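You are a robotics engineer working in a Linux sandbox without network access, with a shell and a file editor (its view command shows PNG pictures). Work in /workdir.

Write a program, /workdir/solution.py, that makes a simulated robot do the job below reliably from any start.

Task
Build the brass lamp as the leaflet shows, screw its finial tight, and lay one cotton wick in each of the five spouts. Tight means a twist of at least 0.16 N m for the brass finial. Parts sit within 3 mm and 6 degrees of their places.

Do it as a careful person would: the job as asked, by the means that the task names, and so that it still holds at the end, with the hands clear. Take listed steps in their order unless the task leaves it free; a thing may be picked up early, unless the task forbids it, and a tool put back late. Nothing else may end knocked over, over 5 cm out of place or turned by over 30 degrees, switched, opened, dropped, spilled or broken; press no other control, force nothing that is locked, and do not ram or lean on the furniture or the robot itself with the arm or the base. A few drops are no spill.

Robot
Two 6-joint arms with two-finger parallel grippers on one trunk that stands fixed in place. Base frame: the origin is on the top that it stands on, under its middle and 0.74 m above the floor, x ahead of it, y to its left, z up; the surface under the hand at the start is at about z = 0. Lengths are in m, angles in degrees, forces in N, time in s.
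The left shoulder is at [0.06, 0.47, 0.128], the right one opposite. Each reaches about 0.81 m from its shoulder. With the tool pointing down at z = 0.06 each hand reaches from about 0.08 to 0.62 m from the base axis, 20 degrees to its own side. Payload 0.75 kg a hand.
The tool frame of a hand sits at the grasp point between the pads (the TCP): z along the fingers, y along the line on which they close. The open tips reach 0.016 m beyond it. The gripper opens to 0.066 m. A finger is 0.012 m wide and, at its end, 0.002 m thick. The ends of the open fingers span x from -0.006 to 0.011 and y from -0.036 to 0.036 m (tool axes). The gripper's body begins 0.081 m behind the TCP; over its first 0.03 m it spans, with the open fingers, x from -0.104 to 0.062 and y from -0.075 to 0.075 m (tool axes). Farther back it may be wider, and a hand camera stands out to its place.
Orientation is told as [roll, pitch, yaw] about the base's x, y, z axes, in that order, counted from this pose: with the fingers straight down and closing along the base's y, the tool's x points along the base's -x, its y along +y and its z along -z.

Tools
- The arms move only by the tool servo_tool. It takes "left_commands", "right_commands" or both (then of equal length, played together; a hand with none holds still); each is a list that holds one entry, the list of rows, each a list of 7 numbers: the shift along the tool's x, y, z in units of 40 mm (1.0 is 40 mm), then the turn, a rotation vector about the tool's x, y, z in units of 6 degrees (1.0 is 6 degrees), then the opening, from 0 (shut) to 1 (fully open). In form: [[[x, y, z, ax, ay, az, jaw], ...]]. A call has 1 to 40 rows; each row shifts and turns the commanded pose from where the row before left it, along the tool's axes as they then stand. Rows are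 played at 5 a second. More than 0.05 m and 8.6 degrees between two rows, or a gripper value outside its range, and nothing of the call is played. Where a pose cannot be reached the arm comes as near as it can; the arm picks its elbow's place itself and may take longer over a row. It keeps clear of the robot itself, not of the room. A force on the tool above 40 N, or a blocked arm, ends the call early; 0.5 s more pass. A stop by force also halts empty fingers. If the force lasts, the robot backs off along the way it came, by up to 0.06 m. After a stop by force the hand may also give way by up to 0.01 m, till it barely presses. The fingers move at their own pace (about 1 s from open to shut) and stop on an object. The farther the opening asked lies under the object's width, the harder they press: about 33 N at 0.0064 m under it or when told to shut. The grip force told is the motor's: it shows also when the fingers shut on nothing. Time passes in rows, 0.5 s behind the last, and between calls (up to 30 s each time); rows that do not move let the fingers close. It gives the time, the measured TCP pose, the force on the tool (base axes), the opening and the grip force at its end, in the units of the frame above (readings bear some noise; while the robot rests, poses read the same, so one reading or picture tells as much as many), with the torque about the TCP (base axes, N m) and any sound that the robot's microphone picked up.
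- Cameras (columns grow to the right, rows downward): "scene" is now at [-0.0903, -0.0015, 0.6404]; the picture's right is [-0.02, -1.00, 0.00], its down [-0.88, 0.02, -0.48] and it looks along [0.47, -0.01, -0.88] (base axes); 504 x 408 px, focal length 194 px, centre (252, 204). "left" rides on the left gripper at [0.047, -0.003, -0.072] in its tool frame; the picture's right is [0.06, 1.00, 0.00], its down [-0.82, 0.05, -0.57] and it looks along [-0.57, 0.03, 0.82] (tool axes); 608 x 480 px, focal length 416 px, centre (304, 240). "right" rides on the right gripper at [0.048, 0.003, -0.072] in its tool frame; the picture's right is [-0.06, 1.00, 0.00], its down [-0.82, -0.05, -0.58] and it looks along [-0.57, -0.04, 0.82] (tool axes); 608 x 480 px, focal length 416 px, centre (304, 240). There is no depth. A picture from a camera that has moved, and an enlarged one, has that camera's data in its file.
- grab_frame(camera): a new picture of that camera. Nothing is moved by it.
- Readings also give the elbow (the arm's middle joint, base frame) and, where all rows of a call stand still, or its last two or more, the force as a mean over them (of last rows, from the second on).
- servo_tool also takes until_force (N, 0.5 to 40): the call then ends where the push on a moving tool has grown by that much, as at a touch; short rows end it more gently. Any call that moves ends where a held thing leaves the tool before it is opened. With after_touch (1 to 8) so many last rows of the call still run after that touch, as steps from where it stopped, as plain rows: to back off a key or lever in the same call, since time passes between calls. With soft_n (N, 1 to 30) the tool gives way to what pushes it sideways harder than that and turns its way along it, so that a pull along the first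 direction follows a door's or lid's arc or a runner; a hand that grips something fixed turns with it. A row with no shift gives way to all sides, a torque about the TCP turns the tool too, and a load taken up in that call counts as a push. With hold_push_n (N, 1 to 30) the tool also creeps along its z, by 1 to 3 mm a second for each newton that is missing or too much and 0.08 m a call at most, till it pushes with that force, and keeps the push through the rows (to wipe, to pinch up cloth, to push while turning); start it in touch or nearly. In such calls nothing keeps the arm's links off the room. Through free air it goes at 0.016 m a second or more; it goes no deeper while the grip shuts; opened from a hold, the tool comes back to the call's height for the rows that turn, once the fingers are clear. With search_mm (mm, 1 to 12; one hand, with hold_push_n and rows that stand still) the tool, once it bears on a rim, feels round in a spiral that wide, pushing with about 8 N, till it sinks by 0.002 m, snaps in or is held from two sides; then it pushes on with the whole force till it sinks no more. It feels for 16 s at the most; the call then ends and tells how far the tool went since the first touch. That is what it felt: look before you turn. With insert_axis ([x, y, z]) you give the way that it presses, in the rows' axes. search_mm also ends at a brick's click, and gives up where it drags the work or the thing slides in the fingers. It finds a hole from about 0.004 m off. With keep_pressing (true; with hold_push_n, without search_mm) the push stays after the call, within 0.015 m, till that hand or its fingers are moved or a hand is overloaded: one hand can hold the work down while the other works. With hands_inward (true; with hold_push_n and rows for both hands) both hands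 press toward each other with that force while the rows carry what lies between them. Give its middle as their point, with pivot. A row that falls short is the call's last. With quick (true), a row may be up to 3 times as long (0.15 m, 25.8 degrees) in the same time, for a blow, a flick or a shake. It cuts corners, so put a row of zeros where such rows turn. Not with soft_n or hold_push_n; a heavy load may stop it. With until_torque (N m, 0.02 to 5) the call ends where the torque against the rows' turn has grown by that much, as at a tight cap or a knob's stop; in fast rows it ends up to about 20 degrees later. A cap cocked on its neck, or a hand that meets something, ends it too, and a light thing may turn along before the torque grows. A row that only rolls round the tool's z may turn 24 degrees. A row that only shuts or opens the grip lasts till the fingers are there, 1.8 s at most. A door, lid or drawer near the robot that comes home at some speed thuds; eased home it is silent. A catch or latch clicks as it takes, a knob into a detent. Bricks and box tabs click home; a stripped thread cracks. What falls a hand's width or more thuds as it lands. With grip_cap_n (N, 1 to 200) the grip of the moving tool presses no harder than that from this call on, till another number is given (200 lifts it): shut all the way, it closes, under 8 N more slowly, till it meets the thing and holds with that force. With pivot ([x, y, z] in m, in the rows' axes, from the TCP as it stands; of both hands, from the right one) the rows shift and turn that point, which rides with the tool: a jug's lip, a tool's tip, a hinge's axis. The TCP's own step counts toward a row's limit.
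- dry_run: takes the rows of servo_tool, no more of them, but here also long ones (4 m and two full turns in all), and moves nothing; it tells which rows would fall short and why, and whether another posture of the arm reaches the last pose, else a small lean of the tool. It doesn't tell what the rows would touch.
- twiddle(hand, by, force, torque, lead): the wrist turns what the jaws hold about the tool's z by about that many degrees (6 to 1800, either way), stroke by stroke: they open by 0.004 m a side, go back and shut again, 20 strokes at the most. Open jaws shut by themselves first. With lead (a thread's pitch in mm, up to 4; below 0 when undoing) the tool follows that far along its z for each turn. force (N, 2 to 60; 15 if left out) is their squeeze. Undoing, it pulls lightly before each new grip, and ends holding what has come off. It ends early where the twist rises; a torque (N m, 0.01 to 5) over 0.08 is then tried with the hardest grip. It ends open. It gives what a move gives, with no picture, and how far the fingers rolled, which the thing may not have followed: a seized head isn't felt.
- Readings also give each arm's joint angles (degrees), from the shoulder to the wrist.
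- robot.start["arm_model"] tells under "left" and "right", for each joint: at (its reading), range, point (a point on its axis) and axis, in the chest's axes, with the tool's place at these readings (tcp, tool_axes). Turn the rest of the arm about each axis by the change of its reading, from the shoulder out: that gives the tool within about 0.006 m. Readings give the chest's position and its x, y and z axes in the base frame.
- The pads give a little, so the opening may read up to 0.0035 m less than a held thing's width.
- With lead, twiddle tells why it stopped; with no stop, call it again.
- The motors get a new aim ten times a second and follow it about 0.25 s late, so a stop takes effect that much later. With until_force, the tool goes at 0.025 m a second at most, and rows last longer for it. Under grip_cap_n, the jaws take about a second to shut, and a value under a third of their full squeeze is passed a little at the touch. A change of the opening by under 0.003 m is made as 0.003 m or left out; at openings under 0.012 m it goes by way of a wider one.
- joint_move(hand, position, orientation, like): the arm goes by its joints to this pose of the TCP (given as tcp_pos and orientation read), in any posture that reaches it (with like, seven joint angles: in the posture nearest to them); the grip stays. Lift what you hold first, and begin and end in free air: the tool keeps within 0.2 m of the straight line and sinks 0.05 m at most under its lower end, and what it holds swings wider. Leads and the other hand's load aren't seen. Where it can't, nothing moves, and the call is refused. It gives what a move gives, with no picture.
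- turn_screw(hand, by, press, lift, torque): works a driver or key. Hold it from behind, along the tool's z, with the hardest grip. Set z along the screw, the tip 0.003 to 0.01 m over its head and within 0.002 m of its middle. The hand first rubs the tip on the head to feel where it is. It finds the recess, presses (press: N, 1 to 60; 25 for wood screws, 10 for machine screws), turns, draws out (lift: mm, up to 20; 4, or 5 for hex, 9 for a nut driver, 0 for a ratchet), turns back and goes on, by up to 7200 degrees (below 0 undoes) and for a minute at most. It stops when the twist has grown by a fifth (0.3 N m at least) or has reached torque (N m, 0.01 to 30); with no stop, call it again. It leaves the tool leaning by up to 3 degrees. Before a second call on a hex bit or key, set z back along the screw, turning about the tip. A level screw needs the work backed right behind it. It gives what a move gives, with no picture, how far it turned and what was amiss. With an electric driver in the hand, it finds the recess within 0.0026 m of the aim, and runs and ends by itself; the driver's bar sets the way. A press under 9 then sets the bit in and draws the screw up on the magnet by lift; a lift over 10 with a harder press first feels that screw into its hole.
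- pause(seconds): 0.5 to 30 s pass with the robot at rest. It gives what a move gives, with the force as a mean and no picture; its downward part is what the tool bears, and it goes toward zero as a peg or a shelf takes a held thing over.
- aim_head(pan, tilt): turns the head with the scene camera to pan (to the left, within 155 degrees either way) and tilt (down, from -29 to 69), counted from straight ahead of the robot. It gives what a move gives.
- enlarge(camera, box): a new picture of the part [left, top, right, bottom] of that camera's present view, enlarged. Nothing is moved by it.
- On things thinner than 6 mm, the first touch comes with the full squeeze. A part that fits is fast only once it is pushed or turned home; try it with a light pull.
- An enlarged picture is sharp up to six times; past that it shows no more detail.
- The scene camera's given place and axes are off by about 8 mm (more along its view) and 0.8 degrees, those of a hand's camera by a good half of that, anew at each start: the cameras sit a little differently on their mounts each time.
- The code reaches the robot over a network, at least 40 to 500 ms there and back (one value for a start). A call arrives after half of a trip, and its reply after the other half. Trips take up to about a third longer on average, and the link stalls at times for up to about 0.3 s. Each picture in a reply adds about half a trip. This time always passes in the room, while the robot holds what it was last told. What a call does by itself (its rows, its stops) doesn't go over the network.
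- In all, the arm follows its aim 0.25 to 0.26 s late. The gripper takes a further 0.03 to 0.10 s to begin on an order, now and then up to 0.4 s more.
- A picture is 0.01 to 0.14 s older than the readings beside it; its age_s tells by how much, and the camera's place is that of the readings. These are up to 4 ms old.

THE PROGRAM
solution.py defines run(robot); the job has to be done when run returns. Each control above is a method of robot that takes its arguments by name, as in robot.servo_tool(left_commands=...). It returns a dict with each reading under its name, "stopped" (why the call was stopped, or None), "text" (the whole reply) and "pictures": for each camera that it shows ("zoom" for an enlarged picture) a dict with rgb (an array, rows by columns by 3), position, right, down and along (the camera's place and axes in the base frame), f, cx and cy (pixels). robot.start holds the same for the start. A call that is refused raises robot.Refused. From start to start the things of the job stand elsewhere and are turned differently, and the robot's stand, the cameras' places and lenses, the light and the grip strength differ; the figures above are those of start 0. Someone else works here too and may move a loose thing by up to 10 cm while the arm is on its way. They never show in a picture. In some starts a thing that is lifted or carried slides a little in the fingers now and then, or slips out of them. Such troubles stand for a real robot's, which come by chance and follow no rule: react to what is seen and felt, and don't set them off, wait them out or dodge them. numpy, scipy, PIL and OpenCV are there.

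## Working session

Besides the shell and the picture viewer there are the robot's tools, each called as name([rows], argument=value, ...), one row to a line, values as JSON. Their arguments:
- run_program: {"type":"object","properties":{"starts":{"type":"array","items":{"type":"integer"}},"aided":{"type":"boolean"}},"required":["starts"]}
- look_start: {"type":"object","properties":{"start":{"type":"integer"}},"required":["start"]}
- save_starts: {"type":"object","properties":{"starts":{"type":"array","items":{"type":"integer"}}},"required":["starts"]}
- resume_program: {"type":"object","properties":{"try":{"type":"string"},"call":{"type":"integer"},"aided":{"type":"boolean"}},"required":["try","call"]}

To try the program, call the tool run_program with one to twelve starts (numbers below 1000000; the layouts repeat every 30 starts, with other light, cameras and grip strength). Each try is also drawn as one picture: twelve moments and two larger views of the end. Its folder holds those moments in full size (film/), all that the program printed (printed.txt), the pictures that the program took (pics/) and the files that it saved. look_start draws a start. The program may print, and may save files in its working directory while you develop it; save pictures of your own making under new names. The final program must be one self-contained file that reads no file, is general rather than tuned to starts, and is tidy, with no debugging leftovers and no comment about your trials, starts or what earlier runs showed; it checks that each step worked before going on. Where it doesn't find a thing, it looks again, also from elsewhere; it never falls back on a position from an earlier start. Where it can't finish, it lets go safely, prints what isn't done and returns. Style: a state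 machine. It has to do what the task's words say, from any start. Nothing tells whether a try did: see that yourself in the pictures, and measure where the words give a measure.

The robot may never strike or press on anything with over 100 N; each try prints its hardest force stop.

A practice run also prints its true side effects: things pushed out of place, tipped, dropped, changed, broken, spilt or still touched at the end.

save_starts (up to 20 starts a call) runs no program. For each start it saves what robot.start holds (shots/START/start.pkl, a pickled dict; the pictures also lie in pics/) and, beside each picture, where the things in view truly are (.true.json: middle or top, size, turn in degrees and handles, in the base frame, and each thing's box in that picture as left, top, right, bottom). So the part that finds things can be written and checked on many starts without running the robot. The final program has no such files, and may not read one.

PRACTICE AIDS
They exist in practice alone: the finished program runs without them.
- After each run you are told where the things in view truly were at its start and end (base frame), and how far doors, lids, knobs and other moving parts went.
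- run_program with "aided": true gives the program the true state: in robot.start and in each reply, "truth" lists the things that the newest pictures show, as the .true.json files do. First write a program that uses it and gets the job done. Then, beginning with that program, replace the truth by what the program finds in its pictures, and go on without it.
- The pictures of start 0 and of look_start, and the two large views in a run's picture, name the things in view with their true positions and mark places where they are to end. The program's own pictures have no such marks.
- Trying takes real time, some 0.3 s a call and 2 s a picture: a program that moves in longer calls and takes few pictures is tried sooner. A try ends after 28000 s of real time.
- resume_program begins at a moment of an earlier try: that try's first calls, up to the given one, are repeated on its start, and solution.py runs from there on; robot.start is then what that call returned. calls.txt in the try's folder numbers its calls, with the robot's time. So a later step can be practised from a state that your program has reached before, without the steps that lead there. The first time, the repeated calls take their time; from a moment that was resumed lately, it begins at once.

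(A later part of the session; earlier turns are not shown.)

```bash
cd /workdir; for s in 0 11 2 4; do echo "== $s"; grep -E "pressed|turned|pulled|let go|stopped|paused|Setback|heard|plan finial|aligned" runs/015_start$s/printed.txt | awk '/plan finial start/{p=1} p' | grep -v "| time" | sed -e 's/\[(\[/(/g; s/)\]//g' | cut -c1-200; done
```

```text
== 0
[ 55   150] plan finial start_finial right 2.31 tilt 5.00 goal [ 0.  0. 11.] [ 84.  29.  85.   1.  63. -49.] [ 70.  24.  52.  -3. 100.   1.]
[ 73   195] aligned [-1.01  1.49  0.  ] (array([-0.3 ,  0.95,  0.  ]), 0.0003080688873907029) lean [0.27 1.16]
[ 75   199]    pressed [-0.57 -0.81 -2.2 ] [5.3, 11.2, 4.5] [-0.16, 0.01, -0.01] w 23.2 (0.226, -0.021, 0.26], -122.0, 1, 0.291 (0.227, -0.022, 0.12], 90.0, 0, 0.229
[ 77   201]    turned back [-0.58 -0.27 -2.2 ] [-5.6, -12.5, -5.3] [0.16, -0.01, -0.04] w 23.2 (0.225, -0.021, 0.26], 20.0, 0, 0.291 (0.227, -0.022, 0.12], 90.0, 0, 0.229
[ 79   205]    turned on [ 0.71 -0.14 -6.04] [-4.7, -12.8, -6.8] [0.12, -0.11, 0.0] w 23.2 (0.227, -0.021, 0.256], 97.0, 1, 0.288 (0.227, -0.022, 0.12], 90.0, 0, 0.229
[ 81   206]    pulled [ 1.24 -0.17 -4.89] [-4.6, -14.7, -9.0] [0.17, 0.02, 0.02] w 23.0 (0.227, -0.021, 0.257], 97.0, 2, 0.289 (0.227, -0.022, 0.12], 90.0, 0, 0.229
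[ 85   208]    let go [ 0.42 -2.32  7.38] [0.9, 3.5, -0.7] [0.05, 0.04, -0.01] w 39.8 (0.227, -0.022, 0.255], 99.0, 0, 0.286 (0.227, -0.022, 0.12], 90.0, 0, 0.229
[ 89   216]    turned 284 [-0.65  0.68  3.12] [-4.0, -10.7, -2.5] [0.22, -0.29, 0.08] w 22.1 (0.225, -0.02, 0.254], 177.0, 0, 0.285 (0.225, -0.02, 0.12], 88.0, 0, 0.229
[ 94   226]    turned 569 [-0.23 -0.23 -0.73] [-4.4, -9.3, -8.3] [0.08, -0.13, 0.05] w 22.6 (0.225, -0.02, 0.253], -110.0, 0, 0.284 (0.225, -0.02, 0.12], 87.0, 0, 0.229
[ 99   236]    turned 853 [-0.9   0.82  2.32] [-3.8, -9.8, -1.9] [0.29, -0.16, 0.05] w 22.2 (0.224, -0.018, 0.253], -36.0, 0, 0.284 (0.224, -0.018, 0.121], 85.0, 0, 0.229
[104   245]    turned 1138 [-0.05 -1.08  2.09] [-3.4, -11.9, -2.3] [0.21, -0.04, 0.01] w 22.3 (0.224, -0.018, 0.252], 38.0, 0, 0.283 (0.224, -0.018, 0.12], 85.0, 0, 0.229
[109   255]    turned 1422 [ 0.02 -0.6   1.21] [-3.7, -9.6, -7.6] [0.16, -0.24, 0.06] w 22.3 (0.224, -0.018, 0.251], 111.0, 0, 0.282 (0.224, -0.018, 0.12], 85.0, 0, 0.229
[114   264]    turned 1707 [ 0.37 -0.74 -0.22] [-4.9, -14.2, -9.4] [0.19, -0.29, 0.06] w 22.6 (0.224, -0.018, 0.25], -174.0, 0, 0.281 (0.224, -0.018, 0.12], 85.0, 0, 0.229
[119   274]    turned 1991 [ 0.33 -1.08 -0.11] [-3.8, -12.4, -0.6] [0.04, -0.13, 0.06] w 22.6 (0.224, -0.018, 0.249], -100.0, 0, 0.28 (0.224, -0.018, 0.12], 85.0, 0, 0.229
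[124   284]    turned 2275 [-0.2  -0.53 -0.68] [-4.6, -11.6, -0.5] [0.18, -0.24, 0.31] w 22.8 (0.223, -0.017, 0.249], -22.0, 0, 0.28 (0.223, -0.017, 0.12], -16.0, 0, 0.229
[129   295]    turned 2559 [ 0.14 -0.95 -0.69] [-3.4, -12.4, 0.2] [0.17, -0.18, 0.35] w 22.1 (0.223, -0.017, 0.249], 71.0, 0, 0.28 (0.223, -0.017, 0.12], 77.0, 0, 0.229
[134   306]    turned 2842 [ 0.77 -0.34 -3.74] [-1.6, -3.1, 0.3] [-0.01, -0.18, 0.34] w 22.7 (0.223, -0.016, 0.249], 146.0, 0, 0.28 (0.223, -0.016, 0.12], 152.0, 0, 0.229
[139   318]    turned 3126 [ 0.33 -1.16 -4.41] [-3.9, -12.9, -8.2] [0.23, -0.27, 0.3] w 23.0 (0.223, -0.016, 0.249], -137.0, 0, 0.28 (0.223, -0.016, 0.12], -132.0, 0, 0.229
[144   329]    turned 3409 [-0.42 -0.94 -3.79] [-3.6, -10.6, -0.8] [0.15, -0.09, 0.27] w 23.4 (0.221, -0.015, 0.249], -59.0, 0, 0.28 (0.221, -0.015, 0.12], -54.0, 0, 0.229
[149   341]    turned 3693 [ 0.11 -1.35 -4.5 ] [-3.5, -10.9, -5.3] [0.14, -0.21, 0.38] w 22.6 (0.221, -0.015, 0.249], 36.0, 0, 0.28 (0.221, -0.015, 0.12], 41.0, 0, 0.229
[154   353]    turned 3976 [ 0.64  0.42 -5.  ] [-4.2, -13.1, -6.8] [0.18, -0.22, 0.31] w 22.8 (0.221, -0.014, 0.249], 112.0, 0, 0.28 (0.221, -0.014, 0.12], 118.0, 0, 0.229
[159   364]    turned 4260 [ 0.13 -0.36 -4.24] [-3.8, -11.7, -0.1] [0.17, -0.11, 0.34] w 23.2 (0.22, -0.013, 0.249], -171.0, 0, 0.28 (0.22, -0.013, 0.12], -165.0, 0, 0.229
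[164   376]    turned 4543 [ 0.1 -0.6 -4.5] [-4.2, -13.0, 0.0] [0.15, -0.17, 0.31] w 22.6 (0.219, -0.011, 0.249], -72.0, 0, 0.28 (0.219, -0.011, 0.12], -67.0, 0, 0.229
[169   385]    turned 4827 [-0.16 -0.6  -6.51] [-4.2, -12.7, -8.5] [0.24, -0.25, 0.29] w 23.0 (0.219, -0.012, 0.249], 6.0, 0, 0.28 (0.219, -0.012, 0.12], 11.0, 0, 0.229
[174   398]    turned 5111 [-0.91 -0.26 -4.54] [-4.4, -12.2, -4.0] [0.22, -0.09, 0.35] w 22.6 (0.217, -0.009, 0.249], 108.0, 0, 0.28 (0.217, -0.009, 0.12], 113.0, 0, 0.229
== 11
[ 53   117] plan finial start_finial left 0.65 tilt 20.00 goal [ 0.  0. 11.] [ -55.   16.  110.   16.   63. -126.] [-54.  24.  54.  -4.  80.   1.]
[ 68   162] aligned [-0.84  0.23  0.  ] (array([-0.84,  0.54,  0.  ]), 0.0002746169226152328) lean [ 1.6  -1.71]
[ 70   165]    pressed [-0.57  0.68 -0.54] [6.5, -7.8, 1.8] [0.0, -0.08, 0.03] w 22.4 (0.376, 0.029, 0.26], 54.0, 0, 0.291 (0.377, 0.028, 0.12], 90.0, 0, 0.229
[ 72   167]    turned back [-0.99 -0.22  0.12] [-6.8, 12.4, -4.2] [-0.16, -0.02, -0.04] w 22.4 (0.376, 0.029, 0.26], 114.0, 1, 0.291 (0.377, 0.028, 0.12], 90.0, 0, 0.229
[ 74   170]    turned on [ 0.9   1.67 -0.39] [-9.8, 9.9, -4.8] [-0.08, -0.17, 0.12] w 22.4 (0.377, 0.03, 0.26], -6.0, 1, 0.291 (0.377, 0.028, 0.12], 90.0, 0, 0.229
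[ 76   172]    pulled [1.24 2.14 1.96] [-11.7, 10.8, -8.7] [-0.14, -0.05, 0.04] w 22.4 (0.377, 0.03, 0.262], -6.0, 1, 0.293 (0.377, 0.028, 0.12], 90.0, 0, 0.229
[ 80   176]    pressed [ 0.73  0.73 -4.46] [8.8, -11.9, 3.6] [0.17, 0.04, 0.05] w 22.4 (0.377, 0.028, 0.256], 54.0, 1, 0.287 (0.377, 0.028, 0.12], 90.0, 0, 0.229
[ 82   178]    turned back [-0.42  0.59 -5.31] [-6.2, 13.0, -8.5] [-0.18, -0.06, -0.34] w 22.7 (0.376, 0.029, 0.255], 111.0, 0, 0.286 (0.376, 0.029, 0.12], 144.0, 0, 0.229
[ 84   181]    turned on [ 0.53  0.87 -5.57] [-11.5, 10.8, -8.3] [-0.01, -0.2, 0.09] w 22.7 (0.377, 0.029, 0.255], -7.0, 0, 0.286 (0.377, 0.029, 0.12], 142.0, 0, 0.229
[ 86   182]    pulled [ 0.73  0.91 -5.39] [-12.8, 11.0, -11.6] [-0.25, -0.32, 0.12] w 22.7 (0.377, 0.029, 0.255], -8.0, 0, 0.286 (0.377, 0.029, 0.12], 142.0, 0, 0.229
[ 90   185]    let go [-0.7  -0.32  3.22] [-0.8, -0.3, -3.7] [-0.21, -0.04, 0.05] w 39.5 (0.377, 0.029, 0.255], -7.0, 0, 0.286 (0.377, 0.029, 0.12], 142.0, 0, 0.229
[ 94   193]    turned 120 [3.08 0.55 5.1 ] [-9.1, 10.4, -2.6] [-0.08, -0.2, 0.13] w 23.0 (0.379, 0.029, 0.254], -126.0, 0, 0.285 (0.379, 0.029, 0.12], 140.0, 0, 0.229
[ 99   203]    turned 239 [3.15 0.31 4.09] [-8.0, 8.8, -1.3] [-0.05, -0.17, 0.15] w 23.2 (0.381, 0.028, 0.254], 114.0, 0, 0.285 (0.381, 0.028, 0.121], 139.0, 0, 0.229
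[104   212]    turned 360 [ 2.32 -0.03  3.74] [-8.8, 9.4, -2.8] [-0.14, -0.28, 0.11] w 22.4 (0.382, 0.028, 0.254], -6.0, 0, 0.285 (0.382, 0.028, 0.12], 138.0, 0, 0.229
[109   222]    turned 480 [ 2.06 -0.4   3.93] [-9.9, 9.9, -1.4] [-0.16, -0.26, 0.13] w 23.2 (0.383, 0.028, 0.253], -125.0, 0, 0.284 (0.383, 0.028, 0.12], 137.0, 0, 0.229
[114   232]    turned 600 [ 1.67 -1.05  3.88] [-8.6, 7.9, -1.0] [-0.13, -0.15, 0.1] w 23.0 (0.383, 0.026, 0.253], 113.0, 0, 0.284 (0.383, 0.026, 0.12], 129.0, 0, 0.229
[119   240]    turned 720 [ 1.56  0.07 -2.32] [-9.5, 9.2, -3.2] [0.04, -0.14, 0.09] w 22.7 (0.384, 0.028, 0.253], -7.0, 0, 0.284 (0.384, 0.028, 0.121], 123.0, 0, 0.229
[124   250]    turned 840 [ 2.24 -0.79  2.33] [-3.5, 3.1, -0.1] [-0.02, 0.04, 0.1] w 23.2 (0.385, 0.026, 0.252], -126.0, 0, 0.283 (0.385, 0.026, 0.12], 118.0, 0, 0.229
[129   259]    turned 960 [ 1.75 -0.51  3.07] [-7.2, 7.8, -6.3] [-0.08, -0.21, 0.13] w 23.2 (0.386, 0.027, 0.252], 113.0, 0, 0.283 (0.387, 0.026, 0.121], 116.0, 0, 0.23
[134   269]    turned 1080 [ 4.08 -0.19  2.75] [-7.1, 8.1, -5.9] [-0.03, -0.18, 0.13] w 22.4 (0.389, 0.026, 0.252], -6.0, 0, 0.283 (0.389, 0.026, 0.121], 112.0, 0, 0.229
[139   279]    turned 1201 [ 1.47 -0.72  0.88] [-9.1, 7.2, -5.8] [-0.12, -0.26, 0.11] w 23.2 (0.388, 0.025, 0.251], -126.0, 0, 0.282 (0.388, 0.025, 0.12], 107.0, 0, 0.229
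[144   288]    turned 1321 [-0.13 -0.88  1.67] [-8.6, 8.4, -6.2] [-0.16, -0.14, 0.1] w 23.2 (0.388, 0.025, 0.251], 112.0, 0, 0.282 (0.388, 0.025, 0.12], 101.0, 0, 0.229
[149   297]    turned 1441 [-0.17  0.11  0.26] [-8.3, 8.0, -0.7] [-0.05, -0.19, 0.13] w 22.4 (0.388, 0.026, 0.251], -7.0, 0, 0.282 (0.388, 0.026, 0.12], 95.0, 0, 0.229
[154   306]    turned 1562 [1.93 0.59 0.48] [-8.0, 9.2, -5.9] [-0.14, -0.28, 0.1] w 23.2 (0.39, 0.026, 0.25], -126.0, 0, 0.281 (0.39, 0.026, 0.12], 87.0, 0, 0.229
[159   315]    turned 1682 [-0.45 -0.89 -0.04] [-8.8, 7.5, -6.9] [-0.17, -0.13, 0.15] w 23.2 (0.388, 0.024, 0.25], 113.0, 0, 0.281 (0.388, 0.024, 0.12], 80.0, 0, 0.229
[164   324]    turned 1803 [-0.85 -1.41  0.21] [-9.2, 6.7, -4.7] [-0.15, -0.2, 0.14] w 22.4 (0.387, 0.024, 0.25], -7.0, 0, 0.281 (0.388, 0.023, 0.121], 74.0, 0, 0.23
[169   334]    turned 1923 [-0.35 -0.9  -0.36] [-8.5, 7.0, -4.7] [-0.13, -0.1, 0.12] w 23.2 (0.388, 0.023, 0.249], -126.0, 0, 0.28 (0.388, 0.023, 0.121], 67.0, 0, 0.229
[174   343]    turned 2044 [-1.03 -0.89 -0.73] [-8.8, 7.4, 0.3] [0.05, 0.03, 0.12] w 23.2 (0.387, 0.023, 0.249], 112.0, 0, 0.28 (0.387, 0.023, 0.121], 58.0, 0, 0.229
[179   352]    turned 2165 [ 0.06 -0.15 -1.98] [-9.3, 7.5, -4.2] [-0.05, -0.15, 0.36] w 22.4 (0.388, 0.023, 0.249], -6.0, 0, 0.28 (0.388, 0.023, 0.12], 25.0, 0, 0.229
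[184   362]    turned 2285 [0.15 0.36 4.01] [-9.2, 8.1, -1.6] [-0.09, -0.22, 0.32] w 22.4 (0.387, 0.025, 0.249], -114.0, 0, 0.28 (0.387, 0.025, 0.12], -80.0, 0, 0.229
[189   373]    turned 2405 [ 0.4  -0.07 -2.1 ] [-1.0, 0.3, 0.6] [0.16, 0.1, 0.35] w 22.7 (0.388, 0.024, 0.249], 139.0, 0, 0.28 (0.388, 0.024, 0.12], 175.0, 0, 0.229
[194   385]    turned 2525 [ 0.27 -0.17 -1.01] [-10.1, 9.1, -6.5] [-0.13, -0.12, 0.45] w 22.4 (0.388, 0.024, 0.249], 32.0, 0, 0.28 (0.388, 0.024, 0.12], 68.0, 0, 0.229
[199   397]    turned 2644 [-0.24 -1.34 -1.29] [-10.3, 9.4, -0.3] [-0.01, -0.06, 0.44] w 22.4 (0.388, 0.024, 0.249], -76.0, 0, 0.28 (0.388, 0.024, 0.12], -40.0, 0, 0.229
[204   408]    turned 2764 [ 0.17 -0.4  -1.39] [-6.2, 5.3, 0.2] [0.0, -0.04, 0.42] w 22.4 (0.388, 0.023, 0.249], 175.0, 0, 0.28 (0.388, 0.023, 0.12], -148.0, 0, 0.229
[209   418]    turned 2884 [-0.21  0.08 -2.61] [-10.0, 9.0, -5.7] [-0.12, -0.17, 0.38] w 22.4 (0.388, 0.023, 0.249], 67.0, 0, 0.28 (0.388, 0.023, 0.12], 103.0, 0, 0.229
[214   429]    turned 3004 [-1.27  0.31 -3.72] [-10.7, 8.4, -4.3] [-0.1, -0.2, 0.41] w 22.4 (0.386, 0.022, 0.249], -41.0, 0, 0.28 (0.386, 0.022, 0.12], -5.0, 0, 0.229
[219   438]    turned 3125 [ 0.23  0.84 -7.07] [-11.2, 10.6, -7.5] [0.01, -0.14, 0.39] w 22.4 (0.387, 0.023, 0.249], -150.0, 0, 0.28 (0.387, 0.023, 0.12], -114.0, 0, 0.229
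[224   449]    turned 3245 [ 0.99  0.76 -6.43] [-10.2, 9.9, -7.1] [-0.14, -0.29, 0.34] w 22.4 (0.388, 0.024, 0.249], 102.0, 0, 0.28 (0.388, 0.024, 0.12], 138.0, 0, 0.229
[229   460]    turned 3365 [ 0.25 -0.58 -4.31] [-7.9, 7.5, -3.3] [0.0, -0.01, 0.36] w 22.4 (0.387, 0.021, 0.249], -5.0, 0, 0.28 (0.387, 0.021, 0.12], 31.0, 0, 0.229
[234   472]    turned 3485 [-0.15  0.09 -5.49] [-9.8, 9.3, -5.3] [-0.09, -0.17, 0.4] w 22.4 (0.387, 0.021, 0.249], -113.0, 0, 0.28 (0.387, 0.021, 0.12], -77.0, 0, 0.229
[239   482]    turned 3606 [  1.33   3.27 -15.8 ] [-11.2, 11.7, -13.7] [-0.09, -0.25, 0.22] w 22.4 (0.389, 0.025, 0.249], 138.0, 0, 0.28 (0.389, 0.025, 0.12], 174.0, 0, 0.229
[244   494]    turned 3726 [ 0.39  0.94 -5.8 ] [-11.3, 10.3, -7.1] [-0.15, -0.06, 0.32] w 22.4 (0.388, 0.021, 0.249], 32.0, 0, 0.28 (0.388, 0.021, 0.12], 68.0, 0, 0.229
[249   503]    turned 3847 [-0.88  0.33 -4.74] [-10.5, 9.7, -5.7] [-0.07, -0.06, 0.41] w 22.4 (0.387, 0.022, 0.249], -78.0, 0, 0.28 (0.387, 0.022, 0.12], -41.0, 0, 0.229
[254   513]    turned 3967 [  2.17   1.73 -12.95] [-11.4, 11.5, -10.4] [-0.13, -0.25, 0.21] w 22.4 (0.39, 0.024, 0.249], 173.0, 0, 0.28 (0.39, 0.024, 0.12], -150.0, 0, 0.229
[259   524]    turned 4088 [ 0.06  0.01 -5.88] [-10.8, 10.1, -7.7] [-0.13, -0.06, 0.42] w 22.4 (0.387, 0.02, 0.249], 67.0, 0, 0.28 (0.387, 0.02, 0.12], 103.0, 0, 0.229
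[264   533]    turned 4208 [-1.36 -0.5  -4.43] [-9.8, 8.6, -4.0] [0.03, 0.05, 0.42] w 22.7 (0.386, 0.02, 0.249], -42.0, 0, 0.28 (0.386, 0.02, 0.12], -5.0, 0, 0.229
[269   544]    turned 4328 [-0.4   0.58 -5.93] [-11.6, 10.3, -7.1] [0.08, 0.0, 0.36] w 22.4 (0.387, 0.021, 0.249], -150.0, 0, 0.28 (0.387, 0.021, 0.12], -114.0, 0, 0.229
[274   555]    turned 4449 [-0.11 -0.22 -3.83] [-8.9, 8.2, -3.5] [-0.09, -0.01, 0.36] w 22.4 (0.386, 0.019, 0.249], 102.0, 0, 0.28 (0.386, 0.019, 0.12], 139.0, 0, 0.229
[279   566]    TEXT servo_tool ['stopped in row 13 (left hand): the torque grew by the amount asked; the commanded pose is now the measured one']
[279   566]    stopped [-0.02 -0.68 -4.59] [9.6, -7.3, 11.2] [0.26, 0.22, -0.12] w 22.4 (0.386, 0.019, 0.249], -6.0, 0, 0.28 (0.386, 0.019, 0.12], 31.0, 0, 0.229
stopped in row 13 (left hand): the torque grew by the amount asked; the commanded pose is now the measured one
[280   567]    paused [-0.12 -0.56 -4.59] [3.5, -2.4, 4.8] [0.12, 0.13, -0.09] w 22.4 (0.386, 0.019, 0.249], -6.0, 0, 0.28 (0.386, 0.019, 0.12], 31.0, 0, 0.229
[280   567]    turned 4569 [-0.12 -0.56 -4.59] [3.5, -2.4, 4.8] [0.12, 0.13, -0.09] w 22.4 (0.386, 0.019, 0.249], -6.0, 0, 0.28 (0.386, 0.019, 0.12], 31.0, 0, 0.229
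== 2
[ 68   155] plan finial start_finial left 0.64 tilt 20.00 goal [ 0.  0. 11.] [ -41.   18.  106.   18.   67. -124.] [-53.  26.  51.  -1.  85.  -3.]
[ 84   188] aligned [0.68 0.18 0.  ] (array([0.29, 0.96, 0.  ]), 0.00030465752875422433) lean [ 2.08 -4.7 ]
[ 86   191]    pressed [-0.79  1.32 -0.02] [7.7, -10.3, 4.6] [0.19, 0.09, 0.07] w 23.5 (0.376, 0.031, 0.26], 1.0, 1, 0.291 (0.377, 0.028, 0.12], 90.0, 0, 0.229
[ 88   193]    turned back [-0.64 -0.43 -5.01] [-5.9, 11.3, -6.8] [-0.17, -0.03, -0.11] w 23.3 (0.377, 0.028, 0.255], 44.0, 0, 0.286 (0.377, 0.028, 0.12], 90.0, 0, 0.229
[ 90   196]    turned on [ 0.37  0.33 -4.6 ] [-7.6, 6.3, -4.4] [-0.06, -0.06, 0.11] w 23.1 (0.377, 0.028, 0.255], -61.0, 0, 0.286 (0.377, 0.028, 0.12], 90.0, 0, 0.229
[ 92   198]    pulled [ 0.51  0.3  -4.48] [-11.3, 10.6, -10.1] [-0.18, -0.16, 0.08] w 23.1 (0.377, 0.028, 0.255], -62.0, 0, 0.286 (0.377, 0.028, 0.121], 90.0, 0, 0.229
[ 96   201]    let go [ 0.38 -1.48 -1.58] [4.6, -5.6, 3.7] [0.14, 0.14, -0.06] w 39.9 (0.377, 0.028, 0.255], -62.0, 0, 0.286 (0.377, 0.028, 0.12], 90.0, 0, 0.229
[100   209]    turned 105 [-0.4  -2.41  4.03] [0.2, -2.4, 6.0] [0.14, 0.04, 0.04] w 23.1 (0.377, 0.028, 0.254], -169.0, 0, 0.285 (0.377, 0.028, 0.12], 90.0, 0, 0.229
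[105   218]    turned 210 [-0.44 -2.22  4.34] [-8.7, 6.3, -7.0] [-0.2, -0.25, 0.1] w 23.1 (0.377, 0.028, 0.254], 86.0, 0, 0.285 (0.377, 0.028, 0.12], 90.0, 0, 0.229
[110   228]    turned 315 [-0.55 -2.4   4.57] [-9.3, 7.3, -1.4] [-0.18, -0.27, 0.1] w 23.3 (0.377, 0.028, 0.254], -20.0, 0, 0.285 (0.377, 0.028, 0.12], 90.0, 0, 0.229
[115   237]    turned 420 [-0.73 -2.67  3.97] [-7.9, 6.8, -1.7] [-0.16, -0.15, 0.14] w 23.3 (0.377, 0.028, 0.253], -126.0, 0, 0.284 (0.377, 0.028, 0.12], 90.0, 0, 0.229
[120   246]    turned 525 [-0.56 -1.96  4.43] [-8.8, 6.4, 1.0] [-0.12, -0.05, 0.11] w 23.3 (0.377, 0.028, 0.253], 130.0, 0, 0.284 (0.377, 0.028, 0.12], 90.0, 0, 0.229
[125   255]    turned 630 [-2.76 -2.97  1.28] [-10.9, 9.4, -2.8] [-0.1, -0.19, 0.08] w 23.5 (0.375, 0.029, 0.253], 24.0, 0, 0.284 (0.375, 0.029, 0.121], 87.0, 0, 0.229
[130   265]    turned 735 [-2.52 -3.78  2.86] [-10.2, 6.6, -7.5] [-0.16, -0.2, 0.12] w 23.3 (0.374, 0.029, 0.253], -81.0, 0, 0.284 (0.374, 0.029, 0.12], 87.0, 0, 0.229
< truncated lines 96-99 >
... 22.5 (0.373, 0.03, 0.251], -139.0, 0, 0.282 (0.373, 0.03, 0.121], 86.0, 0, 0.229
[155   310]    turned 1258 [-0.96 -2.29  2.12] [-8.8, 7.1, -6.6] [-0.08, -0.14, 0.11] w 22.5 (0.373, 0.03, 0.251], 112.0, 0, 0.282 (0.373, 0.03, 0.12], 86.0, 0, 0.229
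[160   319]    turned 1363 [-0.82 -2.3   2.19] [-8.0, 7.9, -4.3] [-0.03, -0.07, 0.09] w 22.5 (0.373, 0.03, 0.251], 4.0, 0, 0.282 (0.373, 0.03, 0.12], 86.0, 0, 0.229
[165   328]    turned 1467 [-0.55 -2.59  1.59] [-7.7, 6.6, -0.9] [-0.13, -0.29, 0.1] w 22.5 (0.373, 0.03, 0.25], -104.0, 0, 0.281 (0.373, 0.03, 0.12], 86.0, 0, 0.229
[170   338]    turned 1572 [-0.69 -2.35  1.81] [-8.3, 7.1, -3.6] [-0.22, -0.14, 0.14] w 22.5 (0.373, 0.03, 0.25], 149.0, 0, 0.281 (0.373, 0.03, 0.12], 86.0, 0, 0.229
[175   347]    turned 1677 [-0.62 -2.21  1.46] [-10.3, 7.9, 0.7] [-0.11, -0.29, 0.11] w 22.5 (0.373, 0.03, 0.25], 40.0, 0, 0.281 (0.373, 0.03, 0.12], 86.0, 0, 0.229
[180   356]    turned 1781 [-0.45 -2.41  1.19] [-9.4, 8.0, -6.1] [-0.11, -0.25, 0.08] w 22.5 (0.373, 0.03, 0.25], -68.0, 0, 0.281 (0.373, 0.03, 0.12], 86.0, 0, 0.229
[185   365]    turned 1886 [-0.51 -2.14 -0.03] [-9.4, 8.1, -0.8] [-0.07, -0.13, 0.11] w 22.7 (0.373, 0.03, 0.249], -176.0, 0, 0.28 (0.373, 0.03, 0.12], 86.0, 0, 0.229
[190   374]    turned 1991 [-0.91 -2.92 -0.05] [-8.9, 7.5, -6.5] [-0.19, -0.32, 0.11] w 22.7 (0.373, 0.03, 0.249], 76.0, 0, 0.28 (0.373, 0.03, 0.12], 86.0, 0, 0.229
[195   385]    turned 2094 [ 2.5  -0.16  0.24] [-4.5, 4.7, 0.1] [0.01, -0.04, 0.38] w 22.7 (0.376, 0.032, 0.249], -27.0, 0, 0.28 (0.376, 0.032, 0.12], 22.0, 0, 0.229
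[200   396]    turned 2198 [ 1.3   0.15 -0.62] [-9.1, 9.5, -6.4] [-0.14, -0.22, 0.39] w 22.9 (0.377, 0.033, 0.249], -99.0, 0, 0.28 (0.377, 0.033, 0.12], -51.0, 0, 0.229
[205   407]    turned 2301 [1.7  0.42 1.5 ] [-8.2, 8.2, -3.2] [-0.11, -0.18, 0.26] w 22.9 (0.377, 0.031, 0.249], -156.0, 0, 0.28 (0.377, 0.031, 0.12], -107.0, 0, 0.229
[210   418]    turned 2405 [ 1.94 -0.02 -0.61] [-9.3, 9.2, 0.2] [-0.16, -0.19, 0.36] w 22.7 (0.379, 0.033, 0.249], 117.0, 0, 0.28 (0.379, 0.033, 0.12], 165.0, 0, 0.229
[215   428]    turned 2509 [ 1.53  0.19 -1.7 ] [-9.0, 10.3, 0.3] [-0.11, -0.22, 0.28] w 22.7 (0.38, 0.033, 0.249], 42.0, 0, 0.28 (0.38, 0.033, 0.12], 91.0, 0, 0.229
[220   438]    turned 2612 [ 1.21 -0.51 -1.2 ] [-10.3, 9.0, -3.7] [-0.09, -0.21, 0.38] w 23.1 (0.381, 0.034, 0.249], -60.0, 0, 0.28 (0.381, 0.034, 0.12], -12.0, 0, 0.229
[225   449]    turned 2716 [ 1.69 -0.26 -1.81] [-9.4, 8.9, -5.0] [-0.17, -0.21, 0.36] w 22.7 (0.382, 0.034, 0.249], -137.0, 0, 0.28 (0.382, 0.034, 0.12], -89.0, 0, 0.229
[230   459]    turned 2819 [ 1.18  0.05 -3.11] [-8.8, 9.3, -6.1] [-0.13, -0.25, 0.34] w 22.9 (0.383, 0.035, 0.249], 117.0, 0, 0.28 (0.383, 0.035, 0.12], 166.0, 0, 0.229
[235   469]    turned 2923 [ 0.53 -0.16 -2.01] [-10.0, 9.6, -5.3] [-0.13, -0.18, 0.39] w 22.7 (0.383, 0.036, 0.249], 43.0, 0, 0.28 (0.383, 0.036, 0.12], 91.0, 0, 0.229
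[240   481]    turned 3026 [ 1.5  -0.62 -2.95] [-7.6, 7.1, -5.3] [-0.08, -0.13, 0.4] w 23.1 (0.384, 0.036, 0.249], -56.0, 0, 0.28 (0.384, 0.036, 0.12], -8.0, 0, 0.229
[245   492]    turned 3130 [ 1.58 -0.27 -3.15] [-8.9, 8.3, -5.4] [-0.19, -0.26, 0.37] w 22.7 (0.385, 0.036, 0.249], -138.0, 0, 0.28 (0.385, 0.036, 0.12], -89.0, 0, 0.229
[250   502]    turned 3233 [ 1.36 -0.48 -4.27] [-9.7, 8.2, -0.9] [-0.08, -0.18, 0.39] w 23.1 (0.386, 0.037, 0.249], 120.0, 0, 0.28 (0.386, 0.037, 0.12], 168.0, 0, 0.229
[255   512]    turned 3337 [ 1.23 -0.44 -6.01] [-9.8, 9.0, -7.6] [-0.11, -0.28, 0.29] w 22.7 (0.386, 0.038, 0.249], 41.0, 0, 0.28 (0.386, 0.038, 0.12], 89.0, 0, 0.229
[260   522]    turned 3441 [ 0.78 -0.61 -3.38] [-10.0, 8.6, -3.2] [-0.11, -0.22, 0.42] w 22.9 (0.387, 0.038, 0.249], -63.0, 0, 0.28 (0.387, 0.038, 0.12], -15.0, 0, 0.229
[265   533]    turned 3544 [ 0.79 -0.34 -4.11] [-8.5, 9.5, -4.9] [-0.08, -0.21, 0.41] w 22.7 (0.388, 0.039, 0.249], -138.0, 0, 0.28 (0.388, 0.039, 0.12], -89.0, 0, 0.229
[270   543]    turned 3648 [ 0.86 -0.41 -6.01] [-9.4, 8.4, -3.2] [-0.09, -0.24, 0.37] w 22.9 (0.389, 0.04, 0.249], 117.0, 0, 0.28 (0.389, 0.04, 0.12], 165.0, 0, 0.229
[275   554]    turned 3751 [ 0.91 -0.66 -4.88] [-10.5, 9.2, -5.3] [-0.15, -0.24, 0.42] w 22.7 (0.389, 0.04, 0.249], 42.0, 0, 0.28 (0.389, 0.04, 0.12], 91.0, 0, 0.229
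[280   564]    turned 3855 [ 1.66 -0.76 -5.88] [-10.5, 9.9, -5.4] [-0.11, -0.21, 0.31] w 22.9 (0.391, 0.04, 0.249], -63.0, 0, 0.28 (0.391, 0.04, 0.12], -15.0, 0, 0.229
[285   575]    turned 3958 [ 1.77 -0.2  -7.97] [-9.9, 10.0, -2.1] [-0.08, -0.13, 0.3] w 23.3 (0.392, 0.042, 0.249], -163.0, 0, 0.28 (0.392, 0.042, 0.12], -114.0, 0, 0.229
[290   585]    turned 4062 [ 1.63 -0.45 -5.06] [-9.9, 10.5, -5.5] [-0.12, -0.28, 0.31] w 22.7 (0.393, 0.042, 0.249], 114.0, 0, 0.28 (0.393, 0.042, 0.12], 162.0, 0, 0.229
[295   595]    turned 4165 [ 1.25 -1.16 -5.36] [-9.9, 7.9, -0.7] [-0.2, -0.21, 0.4] w 22.9 (0.394, 0.042, 0.249], 9.0, 0, 0.28 (0.394, 0.042, 0.12], 57.0, 0, 0.229
[300   606]    turned 4269 [ 1.71 -0.47 -7.87] [-10.3, 9.4, -3.4] [-0.13, -0.25, 0.34] w 23.1 (0.396, 0.044, 0.249], -93.0, 0, 0.28 (0.396, 0.044, 0.12], -45.0, 0, 0.229
[305   617]    turned 4373 [ 1.18 -0.16 -4.22] [-9.8, 7.7, -5.1] [-0.15, -0.31, 0.43] w 22.7 (0.397, 0.046, 0.249], -174.0, 0, 0.28 (0.396, 0.046, 0.12], -125.0, 0, 0.229
[310   628]    turned 4476 [ 0.98 -0.87 -4.58] [-9.2, 9.2, 0.3] [-0.11, -0.18, 0.36] w 22.7 (0.397, 0.043, 0.249], 114.0, 0, 0.28 (0.397, 0.043, 0.12], 162.0, 0, 0.229
[315   638]    turned 4580 [ 1.45 -1.38 -4.01] [-10.0, 8.6, -5.9] [-0.15, -0.2, 0.39] w 22.9 (0.398, 0.045, 0.249], 10.0, 0, 0.28 (0.398, 0.045, 0.12], 58.0, 0, 0.229
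[320   647]    TEXT servo_tool ['stopped in row 7 (left hand): the torque grew by the amount asked; the commanded pose is now the measured one']
[320   647]    stopped [ 2.55 -2.04 -3.66] [-1.7, 2.9, -1.7] [-0.18, 0.04, -0.19] w 22.7 (0.399, 0.044, 0.249], -16.0, 0, 0.28 (0.399, 0.044, 0.12], 32.0, 0, 0.229
stopped in row 7 (left hand): the torque grew by the amount asked; the commanded pose is now the measured one
[321   648]    paused [ 2.55 -2.04 -3.76] [2.1, -3.1, 5.3] [0.24, 0.13, -0.2] w 22.7 (0.399, 0.044, 0.249], -16.0, 0, 0.28 (0.399, 0.044, 0.12], 32.0, 0, 0.229
[321   648]    turned 4633 [ 2.55 -2.04 -3.76] [2.1, -3.1, 5.3] [0.24, 0.13, -0.2] w 22.7 (0.399, 0.044, 0.249], -16.0, 0, 0.28 (0.399, 0.044, 0.12], 32.0, 0, 0.229
== 4
[491   952] plan finial start_finial left 1.28 tilt 0.00 goal [ 0.  0. 11.] [-64.   2. 127.  -0.  53. -82.] [-60.  21.  57.  -0. 104.   0.]
[509  1006] aligned [-1.71 -3.8   0.  ] (array([0.38, 0.92, 0.  ]), 0.0005088089855161018) lean [-1.75 -1.88]
[511  1009]    pressed [-0.44  0.28 -1.76] [5.2, -11.0, 3.8] [0.23, 0.06, 0.06] w 23.7 (0.277, 0.078, 0.26], -39.0, 3, 0.292 (0.277, 0.078, 0.12], 90.0, 0, 0.229
[513  1012]    turned back [ 0.82 -0.01 -1.78] [-5.5, 9.0, -4.9] [-0.16, -0.14, -0.02] w 23.7 (0.276, 0.074, 0.26], 111.0, 3, 0.292 (0.277, 0.078, 0.12], 90.0, 0, 0.229
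[515  1016]    turned on [ 0.29  1.26 -2.05] [3.5, -6.1, -1.3] [-0.2, -0.07, 0.02] w 23.7 (0.278, 0.075, 0.26], 171.0, 2, 0.291 (0.277, 0.078, 0.12], 90.0, 0, 0.229
[517  1017]    pulled [0.65 0.76 1.39] [-5.9, 9.4, -7.0] [-0.19, -0.09, 0.01] w 23.7 (0.278, 0.075, 0.263], 171.0, 2, 0.295 (0.277, 0.078, 0.12], 90.0, 0, 0.229
[521  1022]    pressed [ 0.64  0.79 -2.8 ] [5.3, -9.2, 4.2] [0.18, 0.09, 0.04] w 23.7 (0.277, 0.079, 0.259], -39.0, 2, 0.291 (0.277, 0.078, 0.12], 90.0, 0, 0.229
[523  1024]    turned back [ 0.98  1.7  -3.7 ] [-4.9, 10.9, -7.5] [-0.1, -0.13, 0.0] w 23.7 (0.276, 0.076, 0.258], 111.0, 2, 0.29 (0.277, 0.078, 0.12], 90.0, 0, 0.229
[525  1028]    turned on [ 0.72  1.13 -4.27] [2.2, -1.6, -1.6] [-0.13, -0.04, -0.01] w 23.7 (0.277, 0.076, 0.258], 172.0, 3, 0.29 (0.277, 0.078, 0.12], 90.0, 0, 0.229
[527  1030]    pulled [ 0.97 -0.17 -1.13] [-5.3, 9.9, -7.4] [-0.24, -0.14, 0.02] w 23.7 (0.278, 0.074, 0.261], 172.0, 3, 0.293 (0.277, 0.078, 0.12], 90.0, 0, 0.229
[531  1034]    pressed [-0.01 -0.45 -1.99] [6.7, -9.1, 4.7] [0.14, 0.16, -0.02] w 23.7 (0.276, 0.078, 0.26], -38.0, 3, 0.292 (0.277, 0.078, 0.12], 90.0, 0, 0.229
[533  1037]    turned back [ 1.95  0.4  -4.83] [-4.5, 10.8, -6.6] [-0.12, -0.13, -0.01] w 23.7 (0.276, 0.076, 0.257], 112.0, 2, 0.289 (0.277, 0.078, 0.12], 90.0, 0, 0.229
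[535  1041]    turned on [ 0.7   1.52 -4.39] [5.8, -8.9, 1.3] [-0.23, -0.07, 0.02] w 23.7 (0.277, 0.077, 0.258], 172.0, 2, 0.289 (0.277, 0.078, 0.12], 90.0, 0, 0.229
[537  1042]    pulled [ 0.57  1.66 -1.76] [-5.1, 9.3, -7.0] [-0.21, -0.1, 0.03] w 23.7 (0.277, 0.077, 0.26], 172.0, 2, 0.292 (0.277, 0.078, 0.12], 90.0, 0, 0.229
[541  1047]    pressed [-0.17 -0.31 -2.17] [2.1, -3.6, 11.9] [0.11, 0.0, 0.0] w 23.7 (0.276, 0.077, 0.26], -38.0, 1, 0.291 (0.277, 0.078, 0.12], 90.0, 0, 0.229
[543  1050]    turned back [ 0.85  1.03 -4.59] [-4.6, 9.3, -6.5] [-0.2, -0.11, -0.01] w 23.7 (0.276, 0.078, 0.258], 111.0, 0, 0.289 (0.277, 0.078, 0.12], 90.0, 0, 0.229
[545  1053]    turned on [ 0.47  1.18 -4.02] [6.4, -8.9, 2.8] [0.1, 0.12, 0.01] w 23.7 (0.276, 0.077, 0.259], 172.0, 1, 0.29 (0.277, 0.078, 0.12], 90.0, 0, 0.229
[547  1055]    pulled [-0.4   1.03 -1.6 ] [-4.7, 8.9, -7.3] [-0.19, -0.12, 0.01] w 23.7 (0.275, 0.077, 0.261], 172.0, 1, 0.292 (0.277, 0.078, 0.12], 90.0, 0, 0.229
[551  1060]    pressed [ 0.46  1.66 -3.13] [5.9, -10.3, 4.0] [0.22, 0.02, -0.01] w 23.7 (0.277, 0.079, 0.259], -38.0, 1, 0.291 (0.277, 0.078, 0.12], 90.0, 0, 0.229
[553  1062]    turned back [ 0.76  1.06 -3.12] [-2.5, 9.1, -5.1] [-0.15, -0.18, -0.01] w 23.7 (0.276, 0.078, 0.259], 112.0, 1, 0.29 (0.277, 0.078, 0.12], 90.0, 0, 0.229
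[555  1066]    turned on [ 1.09  1.38 -7.96] [6.7, -7.0, 0.8] [0.09, 0.28, 0.02] w 23.7 (0.277, 0.078, 0.254], 172.0, 0, 0.285 (0.277, 0.078, 0.12], 90.0, 0, 0.229
[557  1068]    pulled [ 1.03  1.44 -7.87] [-3.7, 10.0, -9.9] [-0.34, -0.01, 0.03] w 23.7 (0.277, 0.078, 0.254], 171.0, 0, 0.285 (0.277, 0.078, 0.12], 90.0, 0, 0.229
[561  1071]    let go [ 1.7   0.74 -0.26] [-0.1, 1.6, -2.0] [-0.16, -0.06, 0.02] w 39.8 (0.277, 0.078, 0.254], 172.0, 0, 0.285 (0.277, 0.078, 0.12], 90.0, 0, 0.229
[565  1080]    turned 300 [1.04 0.87 4.5 ] [5.0, -7.5, 3.2] [0.08, 0.1, 0.02] w 22.5 (0.277, 0.078, 0.253], -129.0, 0, 0.284 (0.277, 0.078, 0.12], 90.0, 0, 0.229
[570  1091]    turned 599 [0.56 1.2  4.04] [6.0, -9.8, 4.9] [0.27, 0.13, 0.04] w 22.3 (0.277, 0.078, 0.252], -64.0, 0, 0.283 (0.277, 0.078, 0.12], 90.0, 0, 0.229
[575  1101]    turned 898 [1.23 1.11 2.57] [4.7, -9.0, 2.5] [0.33, 0.02, 0.01] w 22.5 (0.277, 0.078, 0.252], 9.0, 0, 0.283 (0.277, 0.078, 0.12], 90.0, 0, 0.229
[580  1112]    turned 1198 [0.78 1.28 3.06] [5.9, -11.1, 5.9] [0.32, 0.09, 0.01] w 22.7 (0.277, 0.078, 0.251], 73.0, 0, 0.282 (0.277, 0.078, 0.12], 90.0, 0, 0.229
[585  1122]    turned 1498 [1.39 0.79 1.46] [5.5, -8.9, 3.2] [0.28, -0.12, 0.04] w 23.0 (0.277, 0.078, 0.25], 136.0, 0, 0.281 (0.277, 0.078, 0.12], 90.0, 0, 0.229
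[590  1132]    turned 1797 [ 1.14  1.18 -0.31] [5.8, -11.5, 3.8] [0.22, 0.08, 0.02] w 23.1 (0.276, 0.078, 0.249], -165.0, 0, 0.28 (0.276, 0.078, 0.12], 90.0, 0, 0.229
[595  1144]    turned 2097 [-0.17  1.61  0.02] [4.0, -7.0, 3.1] [-0.07, -0.04, 0.03] w 23.1 (0.276, 0.078, 0.249], 74.0, 0, 0.28 (0.276, 0.078, 0.12], 90.0, 0, 0.229
[600  1153]    TEXT servo_tool ['stopped in row 4 (left hand): the torque grew by the amount asked; the commanded pose is now the measured one']
[600  1153]    stopped [ 1.63  2.01 -2.19] [-1.5, 3.9, 0.7] [-0.16, -0.11, -0.06] w 23.5 (0.276, 0.078, 0.249], 74.0, 0, 0.28 (0.276, 0.078, 0.12], 90.0, 0, 0.229
stopped in row 4 (left hand): the torque grew by the amount asked; the commanded pose is now the measured one
[601  1154]    paused [ 1.64  2.09 -2.19] [-1.4, 2.8, -1.2] [-0.13, -0.14, 0.0] w 23.1 (0.276, 0.078, 0.249], 74.0, 0, 0.28 (0.276, 0.078, 0.12], 90.0, 0, 0.229
[601  1154]    turned 2158 [ 1.64  2.09 -2.19] [-1.4, 2.8, -1.2] [-0.13, -0.14, 0.0] w 23.1 (0.276, 0.078, 0.249], 74.0, 0, 0.28 (0.276, 0.078, 0.12], 90.0, 0, 0.229
[607  1161]    TEXT servo_tool ['stopped in row 3 (left hand): the torque grew by the amount asked; the commanded pose is now the measured one']
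[607  1161]    stopped [-0.1   0.63  1.22] [-1.0, 0.7, 0.0] [-0.17, -0.12, -0.13] w 23.0 (0.276, 0.078, 0.249], 70.0, 0, 0.28 (0.276, 0.078, 0.12], 90.0, 0, 0.229
stopped in row 3 (left hand): the torque grew by the amount asked; the commanded pose is now the measured one
[608  1162]    paused [-0.09  0.62  1.22] [0.6, 0.9, 1.2] [-0.07, -0.05, -0.09] w 22.7 (0.276, 0.078, 0.249], 70.0, 0, 0.28 (0.276, 0.078, 0.12], 90.0, 0, 0.229
[608  1162]    turned 2189 [-0.09  0.62  1.22] [0.6, 0.9, 1.2] [-0.07, -0.05, -0.09] w 22.7 (0.276, 0.078, 0.249], 70.0, 0, 0.28 (0.276, 0.078, 0.12], 90.0, 0, 0.229
[614  1169]    TEXT servo_tool ['stopped in row 3 (left hand): the torque grew by the amount asked; the commanded pose is now the measured one']
[614  1169]    stopped [0.09 0.58 0.12] [-1.9, 3.6, -0.3] [-0.11, -0.09, -0.15] w 23.0 (0.276, 0.078, 0.249], 69.0, 0, 0.28 (0.276, 0.078, 0.12], 90.0, 0, 0.229
stopped in row 3 (left hand): the torque grew by the amount asked; the commanded pose is now the measured one
[615  1170]    paused [0.   0.57 0.12] [-3.4, 3.2, -0.2] [-0.24, -0.19, -0.1] w 22.7 (0.276, 0.078, 0.249], 69.0, 0, 0.28 (0.276, 0.078, 0.12], 90.0, 0, 0.229
[615  1170]    turned 2221 [0.   0.57 0.12] [-3.4, 3.2, -0.2] [-0.24, -0.19, -0.1] w 22.7 (0.276, 0.078, 0.249], 69.0, 0, 0.28 (0.276, 0.078, 0.12], 90.0, 0, 0.229
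[621  1181]    turned 2520 [ 0.56  1.64 -0.42] [6.1, -8.7, 4.5] [0.24, 0.13, 0.12] w 23.8 (0.277, 0.078, 0.249], 68.0, 0, 0.28 (0.277, 0.078, 0.12], 89.0, 0, 0.229
[626  1194]    turned 2819 [ 0.27  1.44 -1.47] [5.0, -9.0, 5.4] [0.21, 0.12, 0.11] w 23.8 (0.277, 0.078, 0.249], 67.0, 0, 0.28 (0.277, 0.078, 0.12], 89.0, 0, 0.229
[631  1206]    turned 3118 [ 0.38  0.48 -2.52] [6.5, -9.3, 4.6] [0.2, 0.13, 0.11] w 23.8 (0.277, 0.078, 0.249], 66.0, 0, 0.28 (0.277, 0.078, 0.12], 88.0, 0, 0.229
[636  1219]    turned 3418 [-0.47  0.26 -3.25] [3.1, -7.2, -0.5] [0.0, 0.01, 0.13] w 23.7 (0.277, 0.078, 0.249], 65.0, 0, 0.28 (0.277, 0.078, 0.12], 87.0, 0, 0.229
[641  1230]    TEXT servo_tool ['stopped in row 10 (left hand): the held thing left the tool; the commanded pose is now the measured one']
[641  1230]    stopped [-12.67  -7.79  -3.36] [-2.9, -2.3, -4.2] [0.18, 0.01, -0.03] w 0.0 (0.264, 0.092, 0.251], 52.0, 2, 0.282 (0.264, 0.088, 0.123], 74.0, 2, 0.233
stopped in row 10 (left hand): the held thing left the tool; the commanded pose is now the measured one
[642  1231]    paused [-12.77  -8.    -3.36] [-2.3, -1.4, -4.0] [0.24, 0.02, -0.03] w 0.0 (0.264, 0.092, 0.251], 52.0, 2, 0.282 (0.264, 0.088, 0.122], 74.0, 2, 0.233
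[642  1231]    turned 3603 [-12.77  -8.    -3.36] [-2.3, -1.4, -4.0] [0.24, 0.02, -0.03] w 0.0 (0.264, 0.092, 0.251], 52.0, 2, 0.282 (0.264, 0.088, 0.122], 74.0, 2, 0.233
```

```bash
cd /workdir; ls runs/015_start4; cat > /tmp/q.py <<'EOF'
import pickle,sys
d=pickle.load(open('/workdir/runs/015_start4/rec.pkl','rb'))
r=d['record']
for t in r[640][2]['truth']: print(t)
print({k:v for k,v in r[620][2].items() if k not in('truth',)})
EOF
python /tmp/q.py | cut -c1-1500; tail -5 runs/015_start4/printed.txt | cut -c1-300
```

```text
calls.txt
film
film.png
pics
printed.txt
rec.pkl
solution.py
{'name': 'brass lamp foot', 'centre': [0.264, 0.088, 0.123], 'size': [0.132, 0.132, 0.217], 'yaw': 74.0, 'tilt': 2, 'foot_top_z': [0.012, 0.233]}
{'name': 'brass bell piece', 'centre': [0.263, 0.086, 0.062], 'size': [0.052, 0.049, 0.032], 'yaw': 34.0, 'tilt': 2, 'foot_top_z': [0.045, 0.079]}
{'name': 'brass large collar', 'centre': [0.263, 0.087, 0.084], 'size': [0.054, 0.051, 0.011], 'yaw': 28.0, 'tilt': 2, 'foot_top_z': [0.077, 0.09]}
{'name': 'brass vase piece', 'centre': [0.264, 0.088, 0.111], 'size': [0.038, 0.036, 0.045], 'yaw': 39.0, 'tilt': 2, 'foot_top_z': [0.088, 0.135]}
{'name': 'brass small collar', 'centre': [0.264, 0.088, 0.139], 'size': [0.04, 0.038, 0.011], 'yaw': 140.0, 'tilt': 2, 'foot_top_z': [0.133, 0.146]}
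{'name': 'brass stem bead', 'centre': [0.264, 0.089, 0.155], 'size': [0.03, 0.029, 0.02], 'yaw': -104.0, 'tilt': 2, 'foot_top_z': [0.144, 0.165]}
{'name': 'brass flared piece', 'centre': [0.264, 0.09, 0.177], 'size': [0.044, 0.042, 0.025], 'yaw': 64.0, 'tilt': 2, 'foot_top_z': [0.164, 0.191]}
{'name': 'brass top sleeve', 'centre': [0.264, 0.091, 0.211], 'size': [0.023, 0.022, 0.018], 'yaw': -137.0, 'tilt': 2, 'foot_top_z': [0.201, 0.22]}
{'name': 'brass oil dish', 'centre': [0.267, 0.088, 0.202], 'size': [0.129, 0.135, 0.025], 'yaw': -44.0, 'tilt': 2, 'foot_top_z': [0.187, 0.218]}
{'name': 'cotton wick', 'centre': [0.3, 0.111, 0.209], 'size': [0.052, 0.007, 0.006], 'yaw': 28.0, 'tilt': 9, 'foot_top_z': [0.201, 0.216]}
{'name': 'cotton wick', 'centre': [0.257, 0.137, 0.209], 'size': [0.052, 0.007, 0.006], 'yaw': -78.0, 'tilt': 9, 'foot_top_z': [0.201, 0.216]}
{'name': 'cotton wick', 'centre': [0.294, 0.063, 0.21], 'size': [0.052, 0.007, 0.006], 'yaw': -44.0, 'tilt': 11, 'foot_top_z': [0.202, 0.218]}
{'name': 'cotton wick', 'centre': [0.223, 0.097, 0.209], 'size': [0.052, 0.007, 0.006], 'yaw': 171.0, 'tilt': 10, 'foot_top_z': [0.202, 0.217]}
{'name': 'cotton wick', 'centre': [0.245, 0.053, 0.211], 'size': [0.052, 0.007, 0.006], 'yaw': -116.0, 'tilt': 12, 'foot_top_z': [0.202, 0.219]}
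{'name': 'brass finial', 'centre': [0.264, 0.092, 0.251], 'size': [0.024, 0.024, 0.062], 'yaw': 52.0, 'tilt': 2, 'foot_top_z': [0.219, 0.282]}
{'name': 'red work board', 'centre': [0.252, 0.078, 0.01], 'size': [0.58, 0.28, 0.02], 'yaw': -90.0, 'tilt': 0, 'foot_top_z': [0.0, 0.02]}
{'stopped': None, 'text': "time: 1181.3\nleft_tcp_pos: [0.2762, 0.0859, 0.245]\nleft_orientation: [-1.3, -2.3, 150.7]\nleft_contact_force: [6.1, -8.7, 4.5]\nleft_moment: [0.24, 0.13, 0.12]\nleft_width: 0.0238\nleft_grip_force: 20.0\nleft_joint angles: [60.6, 19.1, 0.0, 60.7, 0.1, 102.7, -148.7]\nleft_elbow: [0.1361, 0.3352, 0.392]\nright_tcp_pos: [0.1979, -0.0055, 0.3077]\nright_orientation: [0.7, -40.1, 47.4]\nright_contact_force: [0.9, 0.5, 0.9]\nright_moment: [0.01, 0.0, 0.0]\nright_width: 0.0659\nright_grip_force: 0.1\nright_joint angles: [81.9, 2.8, 0.0, 80.3, -23.3, 63.8, 38.3]\nright_elbow: [0.07, -0.3959, 0.4249]\nleft joints allow a turn about the tool's z of: [20.0, -320.0]\nchest position: [-0.0, -0.0001, 0.128]\nchest axes: [[1.0, 0.0, 0.0], [0.0, 1.0, 0.0], [0.0, 0.0, 1.0]]\nhead pan, tilt: [2.1, 59.4]", 'time': 1181.3, 'left_tcp_pos': [0.2762, 0.0859, 0.245], 'left_orientation': [-1.3, -2.3, 150.7], 'left_contact_force': [6.1, -8.7, 4.5], 'left_moment': [0.24, 0.13, 0.12], 'left_width': 0.0238, 'left_grip_force': 20.0, 'left_joint angles': [60.6, 19.1, 0.0, 60.7, 0.1, 102.7, -148.7], 'left_elbow': [0.1361, 0.3352, 0.392], 'right_tcp_pos': [0.1979, -0.0055, 0.3077], 'right_orientation': [0.7, -40.1, 47.4], 'right_contact_force': [0.9, 0.5, 0.9], 'right_moment': [0.01, 0.0, 0.0], 'right_width': 0.0659, 'right_grip_force': 0.1, 'right_joint angles': [81.9, 2.8, 0.0, 80.3, -23.3, 63.8, 38.3], 'right_elbow': [0.07, -0.3959, 0.4249], "left joints allow a turn about th
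[648  1245] dish from the head [0.1  0.11 0.11 0.12 0.1  0.12 0.11 0.12 0.09 0.12 0.13 0.11] [-1.07  2.35 -0.2 ] [-0.53  0.05 24.04]
[648  1245] STATE choose
[648  1245] STATE inspect
[651  1248] dish from the head [0.1  0.12 0.11 0.12 0.09 0.13 0.13 0.11 0.1  0.1  0.11 0.09] [-0.63  3.36  1.09] [-0.51 -0.27 -1.71]
[651  1248] STATE end
```

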